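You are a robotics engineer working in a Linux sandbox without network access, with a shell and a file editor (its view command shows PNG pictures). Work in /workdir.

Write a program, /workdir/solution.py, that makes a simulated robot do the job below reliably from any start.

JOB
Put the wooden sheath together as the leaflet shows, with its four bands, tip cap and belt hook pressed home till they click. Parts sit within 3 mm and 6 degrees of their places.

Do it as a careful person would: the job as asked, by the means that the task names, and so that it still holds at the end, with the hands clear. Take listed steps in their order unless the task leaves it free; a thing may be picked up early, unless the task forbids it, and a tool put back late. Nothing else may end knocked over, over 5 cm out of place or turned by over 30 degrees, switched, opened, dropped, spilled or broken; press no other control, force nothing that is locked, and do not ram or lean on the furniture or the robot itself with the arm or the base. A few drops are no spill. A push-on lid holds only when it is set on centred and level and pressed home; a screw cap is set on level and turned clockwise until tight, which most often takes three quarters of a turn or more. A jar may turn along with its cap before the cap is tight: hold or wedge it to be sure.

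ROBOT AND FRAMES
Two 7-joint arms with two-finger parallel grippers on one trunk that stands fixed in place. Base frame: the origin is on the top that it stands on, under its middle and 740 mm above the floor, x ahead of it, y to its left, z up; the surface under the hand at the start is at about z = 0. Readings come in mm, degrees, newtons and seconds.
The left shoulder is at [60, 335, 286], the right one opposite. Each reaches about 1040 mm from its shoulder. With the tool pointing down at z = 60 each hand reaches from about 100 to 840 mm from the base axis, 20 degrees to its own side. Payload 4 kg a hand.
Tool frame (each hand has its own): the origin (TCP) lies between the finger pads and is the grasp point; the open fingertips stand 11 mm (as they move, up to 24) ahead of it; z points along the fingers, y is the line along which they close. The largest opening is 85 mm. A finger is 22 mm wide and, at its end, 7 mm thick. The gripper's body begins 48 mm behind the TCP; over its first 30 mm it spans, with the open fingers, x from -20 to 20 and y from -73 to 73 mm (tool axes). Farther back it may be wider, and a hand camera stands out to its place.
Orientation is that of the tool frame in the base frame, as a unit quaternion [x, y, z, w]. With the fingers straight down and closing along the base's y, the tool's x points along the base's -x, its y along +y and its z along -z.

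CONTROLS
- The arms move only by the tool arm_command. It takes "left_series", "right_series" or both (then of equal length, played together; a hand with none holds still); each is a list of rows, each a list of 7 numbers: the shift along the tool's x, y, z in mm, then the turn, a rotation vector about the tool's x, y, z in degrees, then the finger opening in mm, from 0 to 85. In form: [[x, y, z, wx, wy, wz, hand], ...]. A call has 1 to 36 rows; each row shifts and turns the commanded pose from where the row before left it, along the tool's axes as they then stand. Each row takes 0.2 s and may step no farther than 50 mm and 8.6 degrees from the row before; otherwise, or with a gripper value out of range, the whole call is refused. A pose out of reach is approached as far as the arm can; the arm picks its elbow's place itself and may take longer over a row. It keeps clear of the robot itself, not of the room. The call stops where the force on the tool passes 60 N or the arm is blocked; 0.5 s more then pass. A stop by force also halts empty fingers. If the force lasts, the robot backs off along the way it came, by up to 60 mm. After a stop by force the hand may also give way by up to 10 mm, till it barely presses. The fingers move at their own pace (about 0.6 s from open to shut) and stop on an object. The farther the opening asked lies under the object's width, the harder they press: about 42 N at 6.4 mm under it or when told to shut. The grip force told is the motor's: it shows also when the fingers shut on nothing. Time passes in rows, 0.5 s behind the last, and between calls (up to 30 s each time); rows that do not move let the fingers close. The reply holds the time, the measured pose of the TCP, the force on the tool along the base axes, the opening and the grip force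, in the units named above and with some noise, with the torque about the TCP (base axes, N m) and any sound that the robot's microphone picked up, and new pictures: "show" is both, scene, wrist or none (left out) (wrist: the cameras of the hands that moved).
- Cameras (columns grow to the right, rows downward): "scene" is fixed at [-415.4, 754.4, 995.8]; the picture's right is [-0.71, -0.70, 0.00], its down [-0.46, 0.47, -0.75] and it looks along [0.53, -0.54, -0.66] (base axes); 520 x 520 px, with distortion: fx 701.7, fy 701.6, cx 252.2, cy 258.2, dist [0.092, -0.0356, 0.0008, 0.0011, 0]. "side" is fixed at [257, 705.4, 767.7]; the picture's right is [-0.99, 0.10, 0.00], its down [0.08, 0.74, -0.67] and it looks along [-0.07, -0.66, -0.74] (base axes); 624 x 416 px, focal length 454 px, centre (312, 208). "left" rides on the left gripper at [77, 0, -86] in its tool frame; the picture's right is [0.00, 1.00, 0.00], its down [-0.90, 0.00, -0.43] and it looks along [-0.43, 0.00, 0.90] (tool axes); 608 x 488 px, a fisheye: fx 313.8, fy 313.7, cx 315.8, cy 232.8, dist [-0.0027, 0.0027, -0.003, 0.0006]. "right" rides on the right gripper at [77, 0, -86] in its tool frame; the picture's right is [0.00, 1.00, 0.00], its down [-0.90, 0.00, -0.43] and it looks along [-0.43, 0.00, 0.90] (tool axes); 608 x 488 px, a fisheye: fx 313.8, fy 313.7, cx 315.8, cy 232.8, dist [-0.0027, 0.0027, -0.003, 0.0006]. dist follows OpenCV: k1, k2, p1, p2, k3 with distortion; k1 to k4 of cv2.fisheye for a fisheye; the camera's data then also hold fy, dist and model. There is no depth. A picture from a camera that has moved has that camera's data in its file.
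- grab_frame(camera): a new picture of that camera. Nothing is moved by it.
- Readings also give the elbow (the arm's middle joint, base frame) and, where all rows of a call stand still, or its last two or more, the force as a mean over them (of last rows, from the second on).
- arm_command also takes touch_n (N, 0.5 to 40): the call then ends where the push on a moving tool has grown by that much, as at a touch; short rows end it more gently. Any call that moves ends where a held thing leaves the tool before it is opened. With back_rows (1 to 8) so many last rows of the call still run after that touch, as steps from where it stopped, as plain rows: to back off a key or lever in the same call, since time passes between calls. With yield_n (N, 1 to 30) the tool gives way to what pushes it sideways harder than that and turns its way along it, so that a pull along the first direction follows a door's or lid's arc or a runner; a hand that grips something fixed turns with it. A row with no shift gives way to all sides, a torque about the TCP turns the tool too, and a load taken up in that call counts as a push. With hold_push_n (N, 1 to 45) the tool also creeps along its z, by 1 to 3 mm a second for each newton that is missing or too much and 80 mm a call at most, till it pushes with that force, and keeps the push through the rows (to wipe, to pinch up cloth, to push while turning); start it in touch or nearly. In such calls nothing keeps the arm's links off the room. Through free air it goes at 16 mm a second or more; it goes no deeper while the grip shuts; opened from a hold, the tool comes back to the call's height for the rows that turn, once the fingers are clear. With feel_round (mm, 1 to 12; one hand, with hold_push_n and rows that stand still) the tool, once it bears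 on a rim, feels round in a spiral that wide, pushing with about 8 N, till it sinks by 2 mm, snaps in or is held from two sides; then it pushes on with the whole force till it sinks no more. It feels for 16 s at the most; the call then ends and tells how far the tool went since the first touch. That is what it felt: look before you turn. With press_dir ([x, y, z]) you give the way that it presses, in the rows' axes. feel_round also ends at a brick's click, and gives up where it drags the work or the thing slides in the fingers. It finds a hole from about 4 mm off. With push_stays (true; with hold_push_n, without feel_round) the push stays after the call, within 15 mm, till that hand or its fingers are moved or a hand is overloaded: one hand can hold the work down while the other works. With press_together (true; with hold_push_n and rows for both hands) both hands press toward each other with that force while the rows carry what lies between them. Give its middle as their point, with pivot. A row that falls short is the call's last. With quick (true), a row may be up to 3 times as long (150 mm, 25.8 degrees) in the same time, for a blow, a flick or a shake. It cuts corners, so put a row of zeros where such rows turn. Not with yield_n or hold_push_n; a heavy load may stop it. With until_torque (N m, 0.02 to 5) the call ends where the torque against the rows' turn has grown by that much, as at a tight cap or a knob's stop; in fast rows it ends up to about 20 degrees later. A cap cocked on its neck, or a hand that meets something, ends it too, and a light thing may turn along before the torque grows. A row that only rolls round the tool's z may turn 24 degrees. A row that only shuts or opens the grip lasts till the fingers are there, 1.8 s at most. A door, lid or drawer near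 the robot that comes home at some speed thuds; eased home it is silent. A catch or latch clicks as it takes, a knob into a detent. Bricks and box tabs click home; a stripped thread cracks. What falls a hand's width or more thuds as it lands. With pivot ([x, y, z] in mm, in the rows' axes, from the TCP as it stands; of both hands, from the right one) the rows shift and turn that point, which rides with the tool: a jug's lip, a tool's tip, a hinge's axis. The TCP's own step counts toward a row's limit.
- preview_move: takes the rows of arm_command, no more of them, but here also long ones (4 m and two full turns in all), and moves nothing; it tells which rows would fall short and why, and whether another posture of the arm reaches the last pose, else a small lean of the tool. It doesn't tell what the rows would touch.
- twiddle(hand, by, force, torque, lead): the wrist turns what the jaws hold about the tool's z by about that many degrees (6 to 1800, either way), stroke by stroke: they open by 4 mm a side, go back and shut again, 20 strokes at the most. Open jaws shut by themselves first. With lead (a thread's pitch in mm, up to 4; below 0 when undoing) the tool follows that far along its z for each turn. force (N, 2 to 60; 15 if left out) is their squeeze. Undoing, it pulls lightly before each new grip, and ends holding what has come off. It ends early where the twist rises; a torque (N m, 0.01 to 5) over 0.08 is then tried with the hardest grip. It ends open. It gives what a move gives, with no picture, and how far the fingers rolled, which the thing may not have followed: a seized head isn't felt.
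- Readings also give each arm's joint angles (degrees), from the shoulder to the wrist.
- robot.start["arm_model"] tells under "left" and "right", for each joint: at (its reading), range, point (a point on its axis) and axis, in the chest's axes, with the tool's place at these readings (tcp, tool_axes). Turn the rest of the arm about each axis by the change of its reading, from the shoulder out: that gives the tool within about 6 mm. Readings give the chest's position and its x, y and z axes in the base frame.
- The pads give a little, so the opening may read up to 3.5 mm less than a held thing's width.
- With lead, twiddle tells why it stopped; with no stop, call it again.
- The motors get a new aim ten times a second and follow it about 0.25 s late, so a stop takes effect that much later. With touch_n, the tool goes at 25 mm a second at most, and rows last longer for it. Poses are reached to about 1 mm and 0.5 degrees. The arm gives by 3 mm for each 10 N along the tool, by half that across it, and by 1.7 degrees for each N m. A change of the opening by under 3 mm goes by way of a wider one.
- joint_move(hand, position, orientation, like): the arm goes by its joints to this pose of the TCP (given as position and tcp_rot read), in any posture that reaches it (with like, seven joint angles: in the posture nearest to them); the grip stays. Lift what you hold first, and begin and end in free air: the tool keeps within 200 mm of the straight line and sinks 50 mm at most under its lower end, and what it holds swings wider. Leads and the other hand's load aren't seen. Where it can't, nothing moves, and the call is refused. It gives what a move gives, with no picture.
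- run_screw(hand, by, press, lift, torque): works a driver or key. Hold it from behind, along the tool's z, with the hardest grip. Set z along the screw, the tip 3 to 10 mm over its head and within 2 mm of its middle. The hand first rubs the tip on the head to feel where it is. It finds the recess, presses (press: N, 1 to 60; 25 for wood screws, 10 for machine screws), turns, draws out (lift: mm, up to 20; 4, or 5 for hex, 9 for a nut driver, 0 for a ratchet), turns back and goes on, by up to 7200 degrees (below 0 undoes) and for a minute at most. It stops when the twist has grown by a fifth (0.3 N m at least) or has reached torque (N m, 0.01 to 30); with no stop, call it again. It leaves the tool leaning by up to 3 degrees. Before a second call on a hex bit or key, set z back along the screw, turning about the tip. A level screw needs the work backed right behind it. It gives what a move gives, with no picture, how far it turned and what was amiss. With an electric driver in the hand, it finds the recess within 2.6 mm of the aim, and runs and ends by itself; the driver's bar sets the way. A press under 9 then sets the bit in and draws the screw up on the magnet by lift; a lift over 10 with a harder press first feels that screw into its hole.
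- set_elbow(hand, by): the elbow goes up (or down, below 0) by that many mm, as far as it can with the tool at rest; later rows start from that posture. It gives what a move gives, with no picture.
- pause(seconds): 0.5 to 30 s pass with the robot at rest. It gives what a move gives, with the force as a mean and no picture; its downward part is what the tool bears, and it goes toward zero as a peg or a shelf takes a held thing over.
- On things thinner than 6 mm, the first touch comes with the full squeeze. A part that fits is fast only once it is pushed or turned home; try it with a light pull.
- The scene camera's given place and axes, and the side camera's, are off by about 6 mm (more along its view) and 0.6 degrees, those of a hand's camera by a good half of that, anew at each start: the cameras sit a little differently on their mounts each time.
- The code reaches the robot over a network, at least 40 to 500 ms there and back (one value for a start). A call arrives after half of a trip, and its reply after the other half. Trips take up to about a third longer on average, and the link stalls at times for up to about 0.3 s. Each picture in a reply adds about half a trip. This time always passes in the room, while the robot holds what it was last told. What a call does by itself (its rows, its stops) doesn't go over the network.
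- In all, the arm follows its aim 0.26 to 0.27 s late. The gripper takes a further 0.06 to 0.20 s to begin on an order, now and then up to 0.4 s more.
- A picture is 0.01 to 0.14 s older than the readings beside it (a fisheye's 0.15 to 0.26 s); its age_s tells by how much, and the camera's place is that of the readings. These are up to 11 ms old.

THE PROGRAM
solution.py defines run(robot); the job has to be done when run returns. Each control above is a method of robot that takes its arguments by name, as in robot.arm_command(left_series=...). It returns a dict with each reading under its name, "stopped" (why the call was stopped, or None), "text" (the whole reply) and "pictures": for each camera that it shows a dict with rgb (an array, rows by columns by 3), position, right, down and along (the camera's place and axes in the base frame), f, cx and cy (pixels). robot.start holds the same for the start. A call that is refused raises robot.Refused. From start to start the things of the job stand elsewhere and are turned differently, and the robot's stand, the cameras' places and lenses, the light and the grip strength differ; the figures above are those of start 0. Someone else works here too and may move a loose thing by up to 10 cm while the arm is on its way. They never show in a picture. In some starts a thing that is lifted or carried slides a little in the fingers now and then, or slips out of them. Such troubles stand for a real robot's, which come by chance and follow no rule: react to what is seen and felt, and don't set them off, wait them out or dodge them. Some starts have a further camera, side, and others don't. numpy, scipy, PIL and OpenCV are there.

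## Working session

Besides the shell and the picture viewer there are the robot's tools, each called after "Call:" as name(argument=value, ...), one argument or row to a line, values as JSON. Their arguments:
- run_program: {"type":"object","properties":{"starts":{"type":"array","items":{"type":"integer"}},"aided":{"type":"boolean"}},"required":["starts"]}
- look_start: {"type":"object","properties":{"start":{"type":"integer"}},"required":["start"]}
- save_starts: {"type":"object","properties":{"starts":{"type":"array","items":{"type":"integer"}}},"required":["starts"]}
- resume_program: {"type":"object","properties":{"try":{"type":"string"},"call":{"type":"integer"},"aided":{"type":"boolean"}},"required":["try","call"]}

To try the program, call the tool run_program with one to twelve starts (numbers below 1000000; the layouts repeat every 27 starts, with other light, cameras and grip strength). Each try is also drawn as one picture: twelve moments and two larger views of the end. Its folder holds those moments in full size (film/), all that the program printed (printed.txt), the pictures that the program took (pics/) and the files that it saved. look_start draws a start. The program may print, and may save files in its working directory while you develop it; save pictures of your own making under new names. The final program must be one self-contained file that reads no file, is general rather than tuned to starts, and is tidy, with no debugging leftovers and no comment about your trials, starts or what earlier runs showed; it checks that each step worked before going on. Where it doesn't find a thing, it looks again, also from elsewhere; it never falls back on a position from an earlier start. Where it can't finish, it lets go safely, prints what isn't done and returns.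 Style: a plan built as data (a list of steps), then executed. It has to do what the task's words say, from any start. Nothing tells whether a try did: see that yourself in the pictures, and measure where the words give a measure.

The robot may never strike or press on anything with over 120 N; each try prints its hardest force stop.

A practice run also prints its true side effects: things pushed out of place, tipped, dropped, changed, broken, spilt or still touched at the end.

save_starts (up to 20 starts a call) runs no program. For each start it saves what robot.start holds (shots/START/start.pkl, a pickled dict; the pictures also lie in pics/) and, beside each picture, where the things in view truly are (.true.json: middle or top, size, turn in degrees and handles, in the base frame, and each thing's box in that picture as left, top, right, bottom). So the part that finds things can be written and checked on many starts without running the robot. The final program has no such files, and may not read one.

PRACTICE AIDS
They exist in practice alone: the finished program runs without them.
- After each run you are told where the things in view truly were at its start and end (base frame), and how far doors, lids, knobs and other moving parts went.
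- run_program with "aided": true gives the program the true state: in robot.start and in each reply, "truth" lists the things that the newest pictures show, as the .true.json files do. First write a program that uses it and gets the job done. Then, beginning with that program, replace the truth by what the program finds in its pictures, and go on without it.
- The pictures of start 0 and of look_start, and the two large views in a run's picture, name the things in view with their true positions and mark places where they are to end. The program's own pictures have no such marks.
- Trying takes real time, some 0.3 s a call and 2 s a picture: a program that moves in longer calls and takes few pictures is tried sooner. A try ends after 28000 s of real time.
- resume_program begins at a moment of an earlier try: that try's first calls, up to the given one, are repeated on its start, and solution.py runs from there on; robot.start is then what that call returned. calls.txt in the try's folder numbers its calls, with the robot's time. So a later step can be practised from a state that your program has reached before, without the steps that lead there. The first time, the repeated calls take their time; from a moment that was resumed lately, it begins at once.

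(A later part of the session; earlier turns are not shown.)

View /workdir/pics/a.png

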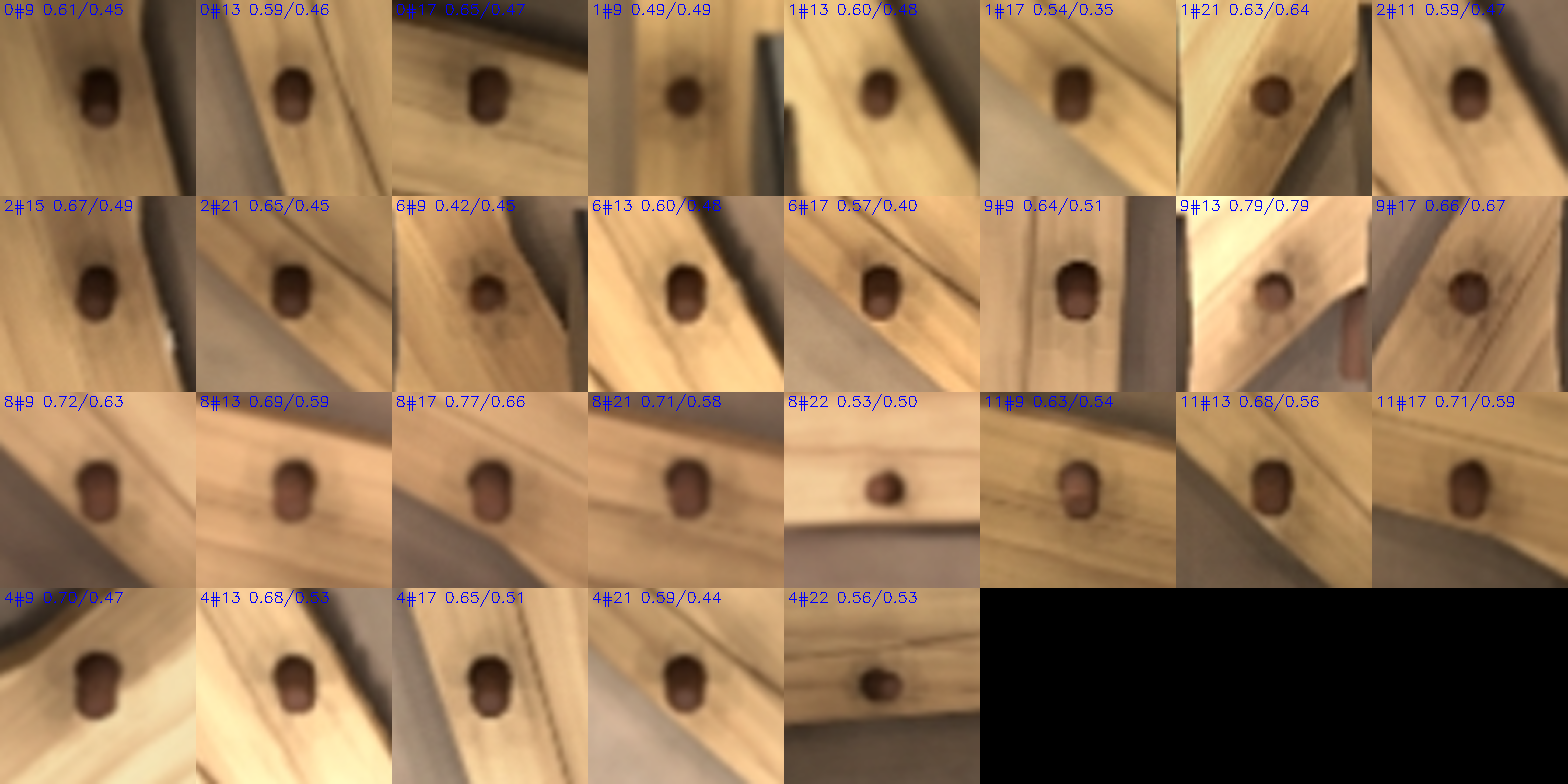

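```bash
cd /workdir && wc -l src/*.py dev/*.py && cat build.sh && cat src/00_head.py src/10_geometry.py src/20_shapes.py
```

```text
    19 src/00_head.py
   111 src/10_geometry.py
   168 src/20_shapes.py
   193 src/30_views.py
   174 src/40_finding.py
   315 src/50_arms.py
    62 src/55_holds.py
   104 src/60_bench.py
   181 src/65_survey.py
   175 src/70_handling.py
   119 src/75_joining.py
   216 src/80_banding.py
   111 src/90_plan.py
    16 dev/ba0.py
    50 dev/ba1.py
    46 dev/base0.py
    70 dev/base1.py
    11 dev/bz.py
    12 dev/c1.py
    16 dev/c2.py
    15 dev/c3.py
    10 dev/c4.py
    11 dev/c5.py
    26 dev/cam0.py
    51 dev/collect.py
    20 dev/ds.py
    31 dev/e1.py
    11 dev/e10.py
    36 dev/e11.py
     8 dev/e12.py
    12 dev/e13.py
    40 dev/e2.py
    30 dev/e3.py
    30 dev/e4.py
    14 dev/e5.py
    18 dev/e6.py
    18 dev/e7.py
    14 dev/e8.py
    22 dev/e9.py
     4 dev/ed.py
    69 dev/fit0.py
    20 dev/fit1.py
    23 dev/fv.py
    19 dev/h0.py
    12 dev/hz.py
    12 dev/j0.py
    16 dev/k0.py
    24 dev/k1.py
    26 dev/lay.py
    18 dev/lf.py
  1972 dev/lib.py
    17 dev/lo.py
    23 dev/m1.py
    18 dev/m2.py
    13 dev/ov.py
     7 dev/p1.py
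     9 dev/p10.py
    19 dev/p2.py
    23 dev/p3.py
    18 dev/p4.py
    13 dev/p5.py
    15 dev/p6.py
    27 dev/p7.py
    13 dev/p8.py
     8 dev/p9.py
    11 dev/q1.py
    15 dev/q2.py
    27 dev/q3.py
     6 dev/q4.py
    22 dev/r1.py
    16 dev/r2.py
    29 dev/r3.py
    38 dev/refine.py
    15 dev/sheet.py
     9 dev/st.py
    31 dev/stub.py
     6 dev/t1.py
    13 dev/t2.py
    12 dev/t3.py
    11 dev/t4.py
   122 dev/trace.py
    11 dev/w0.py
    20 dev/x1.py
  5438 total
#!/bin/bash
# usage: build.sh [dev tail ...]
cd /workdir
python - "$@" <<'P'
import glob,sys
text='\n\n\n'.join(open(f).read().strip('\n') for f in sorted(glob.glob('src/*.py')))+'\n'
open('dev/lib.py','w').write(text)
open('solution.py','w').write(text+''.join('\n\n'+open(f).read() for f in sys.argv[1:]))
P
python -c "import solution" 
"""Put the banded sheath together: pegs, front, four bands, tip cap and belt hook.

Lengths are in mm, angles in degrees, forces in N; a pose is a 4 x 4 matrix in the base frame.
The file goes from the bottom up: geometry, the parts' shapes, seeing, the arms, the skills, the plan.
"""
import functools
import itertools
import re
from dataclasses import dataclass, field

import cv2
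import numpy as np
from scipy.optimize import least_squares, linear_sum_assignment
from scipy.spatial import ConvexHull, cKDTree
from scipy.spatial.transform import Rotation


class Trouble(Exception):
    """Something did not go as planned; the step is tried again from a new look."""
# ---------------------------------------------------------------- geometry

UP = np.array([0.0, 0.0, 1.0])
FINGERS_DOWN = np.diag([-1.0, 1.0, -1.0, 1.0])
WRIST_TO_TCP = 309.5
inverse = np.linalg.inv


def norm(v):
    return np.linalg.norm(v, axis=-1)


def unit(v):
    return v / np.maximum(norm(v), 1e-9)[..., None]


def dot(a, b):
    return (a * b).sum(-1)


def wrap(angle):
    return (angle + 180) % 360 - 180


def shift(x=0.0, y=0.0, z=0.0):
    pose = np.eye(4)
    pose[:3, 3] = x, y, z
    return pose


def turn(x=0.0, y=0.0, z=0.0):
    """The turn about the origin that has this rotation vector."""
    pose = np.eye(4)
    pose[:3, :3] = Rotation.from_rotvec([x, y, z], degrees=True).as_matrix()
    return pose


def from_six(six):
    return shift(*six[:3]) @ turn(*six[3:])


def to_six(pose):
    return np.r_[pose[:3, 3], Rotation.from_matrix(pose[:3, :3]).as_rotvec(degrees=True)]


def placed(pose, points):
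    """Points in the frame of a pose, or of each of a stack of poses, as seen from outside."""
    moved = np.asarray(points, float) @ np.swapaxes(pose[..., :3, :3], -1, -2)
    return moved + (pose[:3, 3] if pose.ndim == 2 else pose[..., None, :3, 3])


def heading(pose):
    return np.degrees(np.arctan2(pose[..., 1, 0], pose[..., 0, 0]))


def pointing(yaw, lean):
    """A tool pointing down. At yaw 0 its camera is on the -x side; a lean above 0 puts the camera underneath."""
    return turn(z=yaw) @ turn(y=-lean) @ FINGERS_DOWN


def wrist_of(tools):
    return tools[..., :3, 3] - WRIST_TO_TCP * tools[..., :3, 2]


def to_stance(tool):
    """A tool pose as numbers that blend well: the wrist's x and y, the TCP's z, then yaw, pitch and roll."""
    angles = Rotation.from_matrix((tool @ FINGERS_DOWN)[:3, :3]).as_euler("ZYX", degrees=True)
    return np.r_[wrist_of(tool)[:2], tool[2, 3], angles]


def from_stances(stances):
    tools = np.tile(np.eye(4), (len(stances), 1, 1))
    tools[:, :3, :3] = Rotation.from_euler("ZYX", stances[:, 3:], degrees=True).as_matrix() @ FINGERS_DOWN[:3, :3]
    tools[:, :3, 3] = stances[:, :3] + WRIST_TO_TCP * tools[:, :3, 2] * (1, 1, 0)
    return tools


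def blend(stances, step, swing):
    """Tool poses along the legs between stances, about step mm and at most swing degrees apart."""
    out = []
    for a, b in zip(stances, stances[1:]):
        length = 12 * norm(np.diff(from_stances(np.linspace(a, b, 13))[:, :3, 3], axis=0)).max()
        count = int(np.ceil(max(length / step, np.abs(b[3:] - a[3:]).sum() / swing, 1e-3)))
        out.append(np.linspace(a, b, count + 1)[1:])
    return from_stances(np.vstack(out))


def corners(low, high):
    return np.array(list(itertools.product(*zip(low, high))), float)


def box_skin(low, high, gap):
    """Points on the faces of a box, at most gap apart."""
    axes = [np.linspace(a, b, int(np.ceil((b - a) / gap)) + 1) for a, b in zip(low, high)]
    grid = np.stack(np.meshgrid(*axes), -1).reshape(-1, 3)
    return grid[(np.isclose(grid, low) | np.isclose(grid, high)).any(1)]


def thinned(points, gap):
    """The lowest point in each cell of a grid."""
    points = points[np.argsort(points[:, 2])]
    return points[np.unique((points / gap).round(), axis=0, return_index=True)[1]]


def circle(radius, count=12):
    angles = np.linspace(0, 2 * np.pi, count, endpoint=False)
    return radius * np.stack([np.cos(angles), np.sin(angles)], 1)


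def prism(outline, bottom, top):
    return np.array([(x, y, z) for x, y in outline for z in (bottom, top)], float)
# ---------------------------------------------------------------- the shapes of the things

class Shape:
    """A body made of convex pieces, with points along their edges.

    Pits are the rims of its holes, rests the ways it can lie, twins the turns that leave it looking the same.
    If it has a face, that is what shows clear edges.
    """

    def __init__(self, name, colour, pieces, gap=2.0, pits=(), rests=(np.eye(4),), twins=(np.eye(4),), face=None):
        self.name, self.colour, self.pieces, self.pits, self.twins = name, colour, pieces, pits, twins
        self.points, self.face = np.vstack(pieces), face or self
        self.middle = (self.points.min(0) + self.points.max(0)) / 2
        self.rests = [shift(z=-placed(rest, self.points - self.middle)[:, 2].min()) @ rest @ shift(*-self.middle) for rest in rests]
        self.planes, self.rims, edges, walked = [], [], [], 0.0
        for hull in map(ConvexHull, pieces):
            rows = []
            for face, k in itertools.product(range(len(hull.simplices)), range(3)):
                normals = hull.equations[[face, hull.neighbors[face, k]], :3]
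                if face < hull.neighbors[face, k] and normals[0] @ normals[1] < 0.9999:
                    a, b = hull.points[np.delete(hull.simplices[face], k)]
                    rows += [(a + at * unit(b - a), unit(b - a), *normals) for at in np.arange(-walked % gap, norm(b - a), gap)]
                    walked += norm(b - a)
            self.planes.append(np.unique(hull.equations.round(6), axis=0))
            self.rims.append(np.vstack([hull.points] + [row[0] for row in rows[::3]]))
            edges += rows
        self.edges, self.skin = np.array(edges), thinned(np.vstack(self.rims), 4 * gap)

    def crossed(self, eye, ends, far=np.inf):
        """Which lines of sight pass through the body before they have gone far times the way to their ends."""
        hit = np.zeros(len(ends), bool)
        for planes in self.planes:
            rate = (ends - eye) @ planes[:, :3].T + 1e-12
            cut = -(planes[:, :3] @ eye + planes[:, 3]) / rate
            hit |= np.where(rate < 0, cut, 0).max(1) < np.where(rate > 0, cut, far).min(1, initial=far)
        return hit

    def outline(self, eye):
        """Points of the outline seen from a place, and at each the way from the body's colour to the other one."""
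        points, ways, one, two = self.edges.transpose(1, 0, 2)
        out = unit(np.cross(ways, points - eye))
        out *= np.sign(dot(out, one + two))[:, None]
        keep = dot(one, points - eye) * dot(two, points - eye) < 0
        keep[keep] = ~self.crossed(eye, points[keep] + 0.3 * out[keep])
        points, out = [points[keep]], [out[keep]]
        for rim in self.pits:
            across = unit(np.cross(np.roll(rim, -1, 0) - np.roll(rim, 1, 0), rim - eye))
            points.append(rim)
            out.append(across * np.sign(dot(across, rim.mean(0) - rim))[:, None])
        return np.vstack(points), np.vstack(out)


class Thing:
    """A shape that lies somewhere or rides on a carrier, which is a hand or another thing."""

    def __init__(self, shape, pose=None):
        self.shape, self.carrier = shape, None
        self.seat = pose            # its pose in the carrier's frame
        self.lost = pose is None
        self.home = False           # whether it has been pressed home

    @property
    def pose(self):
        return self.carrier.pose @ self.seat if self.carrier else self.seat

    @pose.setter
    def pose(self, pose):
        self.seat, self.lost = inverse(self.carrier.pose) @ pose if self.carrier else pose, False

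    @property
    def middle(self):
        return placed(self.pose, self.shape.middle)

    def ride(self, carrier):
        pose, self.carrier = self.pose, carrier
        self.pose = pose

    def lose(self):
        """From now on only its last known place is kept, as a hint for the search."""
        self.ride(None)
        self.lost, self.home = True, False

    def moves_with(self, other):
        return other in (self, self.carrier) or (isinstance(self.carrier, Thing) and self.carrier.moves_with(other))

    def solids(self):
        return [placed(self.pose, piece) for piece in self.shape.pieces]


def round_pit(x, y, z, radius):
    return np.c_[circle(radius, 16), np.zeros(16)] + (x, y, z)


def square_pit(x, y, z, half_x, half_y):
    steps = np.linspace(-0.75, 0.75, 6)
    rim = [(t, -1) for t in steps] + [(1, t) for t in steps] + [(-t, 1) for t in steps] + [(-1, -t) for t in steps]
    return np.c_[np.multiply(rim, (half_x, half_y)), np.zeros(len(rim))] + (x, y, z)


def rounded(half_width, half_height, radius):
    """The four corner arcs of a rectangle."""
    angles = np.radians(np.add.outer([0, 90, 180, 270], [0, 30, 60, 90]))
    centres = np.array([(1, 1), (-1, 1), (-1, -1), (1, -1)]) * (half_width - radius, half_height - radius)
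    return centres[:, None] + radius * np.stack([np.cos(angles), np.sin(angles)], -1)


def along_x(outline, *xs):
    return np.array([(x, y, z) for y, z in np.reshape(outline, (-1, 2)) for x in xs], float)


def band_pieces(width, height, radius=4.6, wall=0.7, length=14.7):
    outer, inner = rounded(width / 2, height / 2, radius), rounded(width / 2 - wall, height / 2 - wall, radius - wall)
    bends = [np.vstack([outer[k], inner[k, [0, -1]]]) for k in range(4)]
    walls = [np.array([outer[k - 1, -1], inner[k - 1, -1], outer[k, 0], inner[k, 0]]) for k in range(4)]
    return [along_x(outline, -length / 2, length / 2) for outline in bends + walls]


# The sheath's frame: origin in the middle of the mouth's lower edge, x toward the tip, z up.
# Its sections, each by two ends: x, half width, the front's height, and how far along x the rounding goes.
SECTIONS = np.array([[(0, 29.2, 17.6, 0.8), (70, 28.5, 18.4, 0)], [(70, 27.1, 17.3, 0), (135, 26.2, 16.6, 0)],
                     [(135, 24.8, 15.4, 0), (200, 23.7, 14.6, 0)], [(200, 22.2, 13.6, 0), (260, 21, 12.9, 0)],
                     [(260, 19.6, 11.9, 0), (315, 17.4, 11.1, 0)], [(315, 16.3, 10.1, 0), (335, 13.3, 8.4, -0.55)]])
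# The spur's two pieces, by corners: x, y and the way that the rounding goes.
SPUR = [[(0, 20, 0.8, 0), (-7, 41.2, 0.65, -0.2), (-4, 43.7, 0.25, -0.6), (12, 34.2, 0, -1), (12, 20, 0, 0)],
        [(12, 20, 0, 0), (12, 34.2, 0, -1), (29, 28.7, 0, -1), (29, 20, 0, 0)]]
BACK_HEIGHT, SEEN_HEIGHT = 11.0, 10.0       # of the back's inner face: where it is touched, and where it is seen
HOLES = [(35, 20.5), (35, -20.5), (232, 14.8), (232, -14.8)]
SLOT_X, SLOT_Z = 35.2, 18.0


def wood_pieces(bottom, top, radius=0.0):
    """The sheath's outline as convex pieces with rounded upper edges; top(h) is the height where the front's is h."""
    outlines = [[(x, side * w, dx, -side, h) for x, w, h, dx in ends for side in (1, -1)] for ends in SECTIONS]
    pieces = []
    for outline in outlines + [[(*corner, 17.6) for corner in piece] for piece in SPUR]:
        pieces.append(np.array([point for x, y, dx, dy, h in outline for point in [(x, y, bottom)] + [
            (x + a * radius * dx, y + a * radius * dy, top(h) - b * radius) for a, b in ((0, 1), (0.29, 0.29), (1, 0))]]))
    return pieces


def half_width(x):
    return np.interp(x, *SECTIONS.reshape(-1, 4).T[:2])


BACK = Shape("back", "wood", wood_pieces(0, lambda h: BACK_HEIGHT), face=Shape(
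    "inner face", "wood", wood_pieces(SEEN_HEIGHT - 0.1, lambda h: SEEN_HEIGHT), pits=[round_pit(*hole, SEEN_HEIGHT, 3.4) for hole in HOLES]))
FRONT = Shape("front", "wood", wood_pieces(0, lambda h: h, 5), pits=[square_pit(SLOT_X, 0, SLOT_Z, 11.2, 5.5)])
SHEATH = Shape("sheath", "wood", wood_pieces(0, lambda h: h + BACK_HEIGHT, 5), pits=[square_pit(SLOT_X, 0, SLOT_Z + BACK_HEIGHT, 11.2, 5.5)])

HALF_TURNS = [np.eye(4), turn(x=180), turn(y=180), turn(z=180)]
PEG = Shape("peg", "dark", [np.vstack([prism(circle(2.85), -6.6, 6.6), prism(circle(1.7), -7.8, 7.8)])], 0.8,
            rests=[np.eye(4), turn(y=90)], twins=[flip @ turn(z=yaw) for flip in HALF_TURNS[:2] for yaw in range(0, 360, 15)])
BANDS = [Shape(f"band {k + 1}", "brass", band_pieces(*size), 1.5, rests=[np.eye(4), turn(y=90), turn(x=90)], twins=HALF_TURNS)
         for k, size in enumerate([(56.3, 31), (51.7, 29.2), (46.6, 27.6), (41.4, 25.4)])]
CAP_SECTIONS = [(0, 16.6, 11.9), (2.5, 17.4, 11.8), (20, 17.3, 11.2), (27, 15.1, 10.4), (32, 10.3, 8.7), (34.3, 4.7, 4.4)]
CAP = Shape("tip cap", "brass", [np.vstack([along_x(rounded(w, h, min(4.4, 0.8 * h)), x) for x, w, h in CAP_SECTIONS])], 1.2,
            rests=[np.eye(4), turn(y=-90), turn(x=90)], twins=HALF_TURNS[:2])
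# The hook from the side, with half its width: tenon, body and overhang. Its origin is where the tenon meets the body.
HOOK_PARTS = [([(-10.9, 0), (-10.9, -7.6), (-10, -8.6), (10, -8.6), (10.9, -7.6), (10.9, 0)], 4.5),
              ([(-16.5, 0), (16.1, 0), (13.5, 8.7), (9.6, 17.4), (-11.5, 16.2), (-16.8, 11.3)], 8.8),
              ([(13.5, 8.7), (29.7, 9.2), (33, 10.8), (30.1, 13.7), (9.6, 17.4)], 8.8)]
HOOK = Shape("belt hook", "dark", [prism(side, -half, half)[:, [0, 2, 1]] for side, half in HOOK_PARTS], 1.2,
             rests=[np.eye(4), turn(x=90), turn(x=-90), turn(x=180)])

PLATE = Shape("plate", "wood", [corners((-73, -44, 0), (73, 44, 16))] + [prism(circle(7, 6) + (12, y), 16, 22) for y in (-35, 35)], 4,
              pits=[round_pit(x, y, 16, 3.7) for x in (-53, -13) for y in (-20, 20)] + [square_pit(42, 0, 16, 5.5, 11.7)])
LEAFLET = Shape("leaflet", "paper", [along_x([(-96, 0), (-94, 0), (45, 265)], -210, 210)], 8)
LEAFLET_SOLIDS = [corners((-220, -104 + 7.05 * i, 0), (220, 106, 13.25 * (i + 1))) for i in range(20)]
```

```bash
cd /workdir && cat src/30_views.py src/40_finding.py
```

```text
# ---------------------------------------------------------------- pictures

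def values_at(image, pixels):
    return cv2.remap(image, pixels.astype(np.float32), None, cv2.INTER_LINEAR, borderMode=cv2.BORDER_REPLICATE)


def ramp(value, zero, one):
    return np.clip((value - zero) / (one - zero), 0, 1)


def grown(image, by):
    return cv2.dilate(image, np.ones((2 * by + 1,) * 2, np.uint8))


def closed(image, by):
    """An image with its dark gaps filled."""
    return cv2.morphologyEx(image, cv2.MORPH_CLOSE, np.ones((2 * by + 1,) * 2, np.uint8))


def glint(red, yellow, light):
    """The white highlights on brass."""
    return ramp(red, -0.04, -0.16) * ramp(light, 0.05, 0.25) * grown(ramp(yellow, 0.25, 0.4), 12)


# From a picture's tones: how surely a pixel has a colour, and an image that falls by about 1 where that colour ends.
SHARES = {
    "paper": lambda red, yellow, light: closed(ramp(red, -0.05, -0.11) * ramp(light, -0.1, 0.15) * ramp(yellow, 0.03, 0), 12),
    "wood": lambda red, yellow, light: ramp(yellow + 0.3 * light, 0.08, 0.17) * ramp(yellow, 0.42, 0.3),
    "brass": lambda red, yellow, light: np.minimum(ramp(yellow, 0.2, 0.38) + glint(red, yellow, light), 1),
    "dark": lambda red, yellow, light: ramp(red - 0.1 * light, 0.11, 0.23) * ramp(yellow, 0.36, 0.26) * ramp(light, 0.1, -0.1),
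    "pit": lambda red, yellow, light: ramp(closed(light, 8) - light, 0.15, 0.5),
}
SHADES = {
    "paper": lambda red, yellow, light: light - 3 * red,
    "wood": lambda red, yellow, light: 0.8 * np.exp(light) + 2 * np.minimum(yellow, 0.15),
    "brass": lambda red, yellow, light: np.minimum(np.maximum(1.8 * yellow, 0) + 0.9 * glint(red, yellow, light), 1),
    "dark": lambda red, yellow, light: 1.5 * np.minimum(red, 0.3) - np.exp(light),
}


class View:
    """A picture and the camera that took it."""

    def __init__(self, picture, hand=None):
        self.rgb, self.hand, self.images = picture["rgb"], hand, {}
        self.focal = np.array([picture["f"], picture.get("fy", picture["f"])])
        self.centre = np.array([picture["cx"], picture["cy"]])
        self.fisheye = picture.get("model") == "fisheye"
        self.bends = np.array(picture.get("dist", [0.0]))[:4 if self.fisheye else 2]
        u, _, vt = np.linalg.svd(np.stack([picture["right"], picture["down"], picture["along"]], 1))
        self.told = shift(*picture["position"])
        self.told[:3, :3] = u @ vt
        if hand:
            self.tool, self.opening = hand.tool, hand.width

    @property
    def pose(self):
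        return self.tool @ self.hand.mount if self.hand else self.told

    @property
    def eye(self):
        return self.pose[:3, 3]

    def stretch(self, t):
        return 1 + t * t * np.polyval(self.bends[::-1], t * t)

    def pixels(self, points):
        pose = self.pose
        local = (points - pose[:3, 3]) @ pose[:3, :3]
        off = np.maximum(norm(local[..., :2]), 1e-9)
        t = np.arctan2(off, local[..., 2])
        t = np.minimum(t, 1.6) if self.fisheye else np.tan(np.minimum(t, 0.9))
        return local[..., :2] * (t * self.stretch(t) / off)[..., None] * self.focal + self.centre

    def rays(self, pixels):
        flat = (pixels - self.centre) / self.focal
        t = size = np.maximum(norm(flat), 1e-9)
        for _ in range(4):
            t = size / self.stretch(t)
        t = t if self.fisheye else np.arctan(t)
        return np.concatenate([flat * (np.sin(t) / size)[..., None], np.cos(t)[..., None]], -1) @ self.pose[:3, :3].T

    def on_plane(self, pixels, z):
        rays = self.rays(pixels)
        return self.eye + rays * ((z - self.eye[2]) / np.minimum(rays[..., 2], -1e-3))[..., None]

    def shows(self, points):
        """Whether points are in the picture and not behind the hand's own fingers."""
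        pixels = self.pixels(points)
        seen = ((pixels > 3) & (pixels < np.array(self.rgb.shape[1::-1]) - 4)).all(-1)
        if self.hand:
            seen &= norm((pixels - self.centre) / self.focal) < 0.97
            to_tool = inverse(self.tool)
            boxes = np.array(finger_boxes(self.opening) + body_boxes(self.opening)[:1])
            eye, ends = placed(to_tool, self.eye), placed(to_tool, points[seen])
            cuts = (boxes - eye) / (ends - eye + 1e-9)[:, None, None]
            enter, leave = cuts.min(2).max(-1), cuts.max(2).min(-1)
            seen[seen] = ~((enter < leave) & (enter > 0) & (enter < 0.995)).any(1)
        return seen

    def sample(self, image, points):
        """The values of an image of this view at a table of points."""
        return values_at(image, self.pixels(points))

    def tones(self):
        """How much redder, yellower and brighter than the table each pixel is, as logarithms."""
        red, green, blue = np.log(cv2.GaussianBlur(self.rgb.astype(np.float32), (0, 0), 0.7) + 8).transpose(2, 0, 1)
        tones = np.dstack([red - green, green - blue, green])
        spots = table_grid(self.eye if self.hand else (300, 0), 400, 16)
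        found = self.sample(tones, spots)[self.shows(spots)]
        warm = found[(found[:, 0] > np.percentile(found[:, 0], 80) - 0.08) & (found[:, 2] > 3.8)]
        return (tones - np.median(warm, 0)).transpose(2, 0, 1)

    def share(self, colour):
        if ("share", colour) not in self.images:
            self.images["share", colour] = SHARES[colour](*self.tones).astype(np.float32)
        return self.images["share", colour]

    def shade(self, colour):
        if ("shade", colour) not in self.images:
            self.images["shade", colour] = SHADES[colour](*self.tones).astype(np.float32)
        return self.images["shade", colour]

    def cover(self, things):
        """A mask of the pixels that some things take up."""
        mask = np.zeros(self.rgb.shape[:2], np.uint8)
        for thing in things:
            for rim in thing.shape.rims:
                cv2.fillConvexPoly(mask, cv2.convexHull((8 * self.pixels(placed(thing.pose, rim))).round().astype(np.int32)), 1, shift=3)
        return mask

    def trust(self, points):
        """More for what is near and below the camera."""
        return (300 / norm(points - self.eye)) ** 2 * np.maximum(unit(self.eye - points)[..., 2], 0.3)


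def table_grid(middle, half, cell, z=0.0):
    steps = np.arange(-half, half + cell / 2, cell)
    return np.stack(np.meshgrid(middle[0] + steps, middle[1] + steps, [z], indexing="ij"), -1)[:, :, 0]


def match_grain(views, middle, reach):
    """Pairs of pixels that show the same spot of the table's grain, each with a weight for either direction."""
    cell, half = 0.75, 22
    grid, maps, pairs = table_grid(middle, 190, cell), [], []
    for view in views:
        grain = view.sample(cv2.GaussianBlur(np.log(view.rgb.sum(2, dtype=np.float32) + 10), (0, 0), 0.7), grid)
        coarse = grid[::4, ::4]
        usable = view.shows(coarse) & (norm(coarse - view.eye) ** 2 / view.eye[2] < 450)
        usable = cv2.erode(usable.astype(np.uint8), np.ones((13, 13), np.uint8))
        maps.append((grain - cv2.GaussianBlur(grain, (0, 0), 5), usable))
    spots = range(half + reach, len(grid) - half - reach, 28)
    for (i, j), x, y in itertools.product(itertools.combinations(range(len(views)), 2), spots, spots):
        patch = maps[i][0][x - half:x + half + 1, y - half:y + half + 1]
        if not (maps[i][1][x // 4, y // 4] and maps[j][1][x // 4, y // 4]) or patch.std() > 0.05:
            continue
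        wide = half + reach
        fit = cv2.matchTemplate(maps[j][0][x - wide:x + wide + 1, y - wide:y + wide + 1], patch, cv2.TM_CCOEFF_NORMED)
        a, b = np.unravel_index(fit.argmax(), fit.shape)
        if fit[a, b] < 0.55 or min(a, b) == 0 or max(a, b) == 2 * reach:
            continue
        q = fit[a - 1:a + 2, b - 1:b + 2]
        cross = (q[2, 2] + q[0, 0] - q[0, 2] - q[2, 0]) / 4
        peak = -np.array([[q[2, 1] + q[0, 1] - 2 * q[1, 1], cross], [cross, q[1, 2] + q[1, 0] - 2 * q[1, 1]]])
        sharpness, axes = np.linalg.eigh(peak)
        if sharpness[0] > 0.002:
            off = np.array([a, b]) - reach + np.linalg.solve(peak, [q[2, 1] - q[0, 1], q[1, 2] - q[1, 0]]) / 2
            pairs.append((i, j, grid[x, y], grid[x, y] + np.r_[off * cell, 0], (axes * np.sqrt(10 * sharpness)).T))
    return pairs


def calibrate(hand, views, middle):
    """Find how a hand's camera sits from views of one spot of the table; gives the number of good matches."""
    good = 0
    for reach in (15, 6):
        pairs = match_grain(views, middle, reach)
        if len(pairs) < 20:
            break
        first, second, *spots, weights = map(np.array, zip(*pairs))
        which, spots, mount = np.r_[first, second], np.vstack(spots), hand.mount
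        pixels = [view.pixels(spots[which == k]) for k, view in enumerate(views)]

        def misfit(trial):
            hand.mount = mount @ from_six(trial)
            for k, view in enumerate(views):
                spots[which == k] = view.on_plane(pixels[k], 0.0)
            apart = np.einsum("nij,nj->ni", weights, spots[:len(pairs), :2] - spots[len(pairs):, :2])
            return np.r_[apart.ravel(), trial * (0.03, 0.03, 0.03, 0.2, 0.2, 0.2)]

        errors = misfit(least_squares(misfit, np.zeros(6), loss="cauchy", f_scale=0.2, x_scale=[1, 1, 1, 0.3, 0.3, 0.3]).x)
        good = int((norm(errors[:-6].reshape(-1, 2)) < 0.3).sum())
    return good
# ---------------------------------------------------------------- finding shapes in pictures

TABLE_MIDDLE = (450, 0)
FLAT = (30, 30, 0.01, 0.001, 0.001, 15)     # how far a thing that lies on something may be from a guess


def find_edges(view, colour, points, out, reach):
    """Near each point, the pixel where the colour ends; with the way across the edge and the edge's strength."""
    pixels = view.pixels(points)
    along = unit(view.pixels(points + 0.1 * np.cross(out, unit(points - view.eye))) - pixels)
    across = along[:, ::-1] * (1, -1)
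    across *= np.sign(dot(across, view.pixels(points + 0.1 * out) - pixels))[:, None]
    steps = np.arange(-reach - 1, reach + 1.1, 0.5)
    lines = pixels[:, None] + across[:, None] * steps[:, None]
    profiles = sum(values_at(view.shade(colour), lines + k * along[:, None]) for k in (-1, 0, 1)) / 3
    drops, steps = profiles[:, :-4] - profiles[:, 4:], steps[2:-2]
    peak = np.clip((drops * np.exp(-0.5 * (steps / reach) ** 2)).argmax(1), 1, len(steps) - 2)
    before, top, after = (drops[np.arange(len(peak)), peak + k] for k in (-1, 0, 1))
    at = steps[peak] + np.clip(0.25 * (before - after) / np.minimum(before - 2 * top + after, -1e-6), -0.5, 0.5)
    return pixels + across * at[:, None], across, np.maximum(top, 0)


def visible_outline(view, shape, pose, others=()):
    """The part of a shape's outline that a view shows free of the others, in the shape's frame."""
    points, out = shape.face.outline(placed(inverse(pose), view.eye))
    seen = view.shows(placed(pose, points))
    for other in others:
        into = inverse(other.pose)
        far = np.inf if other.shape.colour == shape.colour else 1.0
        seen &= ~other.shape.crossed(placed(into, view.eye), placed(into @ pose, points + 0.5 * out), far)
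    return points[seen], out[seen]


def fit(shape, pose, views, freedom=FLAT, reaches=(8, 5, 3, 2), others=(), axes=np.eye(4)):
    """Lay a shape's outline on the edges in some views. Gives the pose and the share of the outline that is on an edge.

    The freedom tells how far the pose may change along and about the given axes.
    """
    frame = shift(*placed(pose, shape.middle))
    frame[:3, :3] = axes[:3, :3]
    local, six, stiffness = inverse(frame) @ pose, np.zeros(6), 1 / np.square(freedom)
    for reach in reaches:
        pose, found = frame @ from_six(six) @ local, []
        for view in views:
            points, out = visible_outline(view, shape, pose, others)
            if len(points):
                found.append((view, points, *find_edges(view, shape.colour, placed(pose, points), out @ pose[:3, :3].T, reach)))
        if not found:
            return pose, 0.0

        def misfit(trial):
            moved = frame @ from_six(trial) @ local
            return np.concatenate([dot(view.pixels(placed(moved, points)) - edge, across) for view, points, edge, across, _ in found])

        strength = ramp(np.concatenate([entry[-1] for entry in found]), 0.03, 0.25)
        for _ in range(3):
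            errors = misfit(six)
            slopes = np.array([(misfit(six + step) - errors) * 1e3 for step in np.eye(6) * 1e-3])
            weighted = slopes * strength / (1 + (errors / (0.2 * reach)) ** 2)
            six = six - np.linalg.solve(weighted @ slopes.T + np.diag(stiffness), weighted @ errors + stiffness * six)
    return frame @ from_six(six) @ local, float(np.mean(strength * ramp(np.abs(misfit(six)), 1.5, 0.5)))


def search(views, colour, inside, outside, yaws, cell, others=(), count=1, unseen=0.5):
    """Poses on the table at which the inside points have a colour that the outside points lack.

    Gives so many for each yaw, with their scores, the best first. What no view shows has the share unseen of the colour.
    """
    points = np.vstack([inside, outside])
    signs = np.r_[np.full(len(inside), 1 / len(inside)), np.full(len(outside), -1 / len(outside))]
    maps, found, covers = {}, [], [grown(view.cover(others), 2) for view in views]
    for z in np.unique(points[:, 2]):
        grid, votes, weights = table_grid(TABLE_MIDDLE, 660, cell, z), 0, 0.1
        for view, cover in zip(views, covers):
            pixels = view.pixels(grid)
            weight = cv2.resize(view.shows(grid[1::3, 1::3]) * view.trust(grid[1::3, 1::3]), grid.shape[:2]) * (1 - values_at(cover, pixels))
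            votes, weights = votes + weight * (values_at(view.share(colour), pixels) - unseen), weights + weight
        maps[z] = (votes / weights).astype(np.float32)
    radius = int(norm(points[:, :2]).max() / cell) + 1
    for yaw in yaws:
        cells, score = (placed(turn(z=yaw), points)[:, :2] / cell).round().astype(int) + radius, 0
        for z, votes in maps.items():
            kernel = np.zeros((2 * radius + 1,) * 2, np.float32)
            np.add.at(kernel, tuple(cells[points[:, 2] == z].T), signs[points[:, 2] == z])
            score = score + cv2.filter2D(votes, -1, kernel, borderType=cv2.BORDER_CONSTANT)
        for _ in range(count):
            _, best, _, spot = cv2.minMaxLoc(score)
            found.append((best, shift(*grid[spot[::-1]][:2]) @ turn(z=yaw)))
            cv2.circle(score, spot, radius, -1, -1)
    return sorted(found, key=lambda entry: -entry[0])


def find_spots(views, colour, z, radius, others):
    """Places where a patch of a colour, of about this radius and at this height, may be; the clearest first."""
    inside = prism(np.vstack([circle(0.75 * radius, 12), circle(0.35 * radius, 6)]), z, z)
    found = search(views, colour, inside, prism(circle(2 * radius + 4, 16), z, z), [0], min(radius / 2, 4), others, 30, 0.0)
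    return [placed(pose, (0, 0, z)) for score, pose in found if score > 0.12 and pose[0, 3] > -45 and abs(pose[1, 3]) < 615]


def find_leaflet(views):
    """The pose of the leaflet, which faces the middle of the table; None if it is not made out."""
    def face(xs, rises):
        return np.array([(x, 141 * rise - 96, max(265 * rise, 0)) for x in xs for rise in rises])

    across, rises = np.linspace(-200, 200, 21), (0.03, 0.2, 0.4, 0.6, 0.8, 0.97)
    outside = np.vstack([face((-250, -228, 228, 250), rises), face(across[::2], (-0.1, 1.08))])
    found = search(views, "paper", face(across, rises), outside, np.arange(-180, 180, 6), 10)
    facing = [pose for _, pose in found if placed(inverse(pose), (300, 0, 0))[1] < 0]
    fits = [fit(LEAFLET, pose, views, reaches=(20, 12, 8, 5)) for pose in facing[:4]]
    pose, support = max(fits, key=lambda entry: entry[1], default=(None, 0))
    return pose if support > 0.15 else None


def find_half(views, others, z):
    """The pose of the likeliest half of the sheath, about z high, apart from the others; or None."""
    xs = np.arange(5.0, 335, 10)
    widths = np.interp(xs, (0, 335), (29.5, 15))
    inside = np.array([(x, side * w, z) for x, w in zip(xs, widths - 5) for side in (-1, 0, 1)])
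    outside = np.array([(x, side * w, z) for x, w in zip(xs[2:], widths[2:] + 7) for side in (-1, 1)]
                       + [(x, y, z) for x in (-16, -9, 343, 350) for y in (-12, -4, 4, 12)])
    score, pose = search(views, "wood", inside, outside, np.arange(-180, 180, 4), 4, others)[0]
    return pose if score > 0.4 else None


def pits_seen(view, shape, pose):
    """How dark a view is where a shape has its holes."""
    middles = placed(pose, [rim.mean(0) for rim in shape.face.pits])
    return float(view.sample(view.share("pit"), middles[None]).mean())


def find_plate(views, others):
    """The pose of the plate, which has the table's colour and is known by its holes; None if it is not made out."""
    holes = np.array([rim.mean(0) for rim in PLATE.pits] + [(42, -7, 16), (42, 7, 16)]).round(1)
    around = (holes[:5, None] + np.c_[circle(15, 6), np.zeros(6)]).reshape(-1, 3)
    score, pose = search(views, "pit", holes, around, np.arange(-180, 180, 3), 2.5, others)[0]
    return fit(PLATE, pose, views, reaches=(4, 3, 2), others=others)[0] if score > 0.25 else None


def stencil(view, shape, pose):
    """Weights that are positive on a shape's image and negative on a seam round it, and their corner in the picture."""
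    body = view.cover([Thing(shape, pose)])
    wider = grown(body, 4)
    x, y, width, height = cv2.boundingRect(wider)
    body, seam = (mask[y:y + height, x:x + width].astype(np.float32) for mask in (body, wider - body))
    return body / max(body.sum(), 1) - seam / max(seam.sum(), 1), x, y


def likeness(view, shape, pose, reach=0):
    """How well a shape at a pose matches the colours in a view; within reach pixels, the pose is moved to the best match."""
    weights, x, y = stencil(view, shape, pose)
    if not weights.size:
        return 0.0, pose
    share = np.pad(view.share(shape.colour), reach)[y:y + weights.shape[0] + 2 * reach, x:x + weights.shape[1] + 2 * reach]
    _, score, _, spot = cv2.minMaxLoc(cv2.matchTemplate(share, weights, cv2.TM_CCORR))
    middle = placed(pose, shape.middle)
    return score, shift(*view.on_plane(view.pixels(middle) + spot - reach, middle[2]) - middle) @ pose


def recognise(views, shape, near, floor, others, radius=15.0):
    """How a shape best lies near a point, going by the first view and checked in the rest: a score and the pose."""
    view, guesses = views[0], []
    reach = int(radius * view.focal[0] / norm(near - view.eye))
    for rest in shape.rests:
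        spot = view.on_plane(view.pixels(near), floor + placed(rest, shape.middle)[2])
        poses = [shift(*spot[:2], floor) @ turn(z=yaw) @ rest for yaw in range(0, 360 if len(shape.twins) < 4 else 180, 15)]
        guesses += sorted((likeness(view, shape, pose, reach) for pose in poses), key=lambda entry: -entry[0])[:2]
    best, results = max(score for score, _ in guesses), []
    for score, pose in guesses:
        if score > best - 0.2:
            pose, support = fit(shape, pose, [view], reaches=(5, 3, 2), others=others)
            seeing = [v for v in views if v.shows(placed(pose, shape.middle[None]))[0]] or [view]
            match = np.average([likeness(v, shape, pose, 1)[0] for v in seeing], weights=[v.trust(near) ** 0.5 for v in seeing])
            results.append(((match + support) / 2, pose))
    return max(results, key=lambda entry: entry[0])
```

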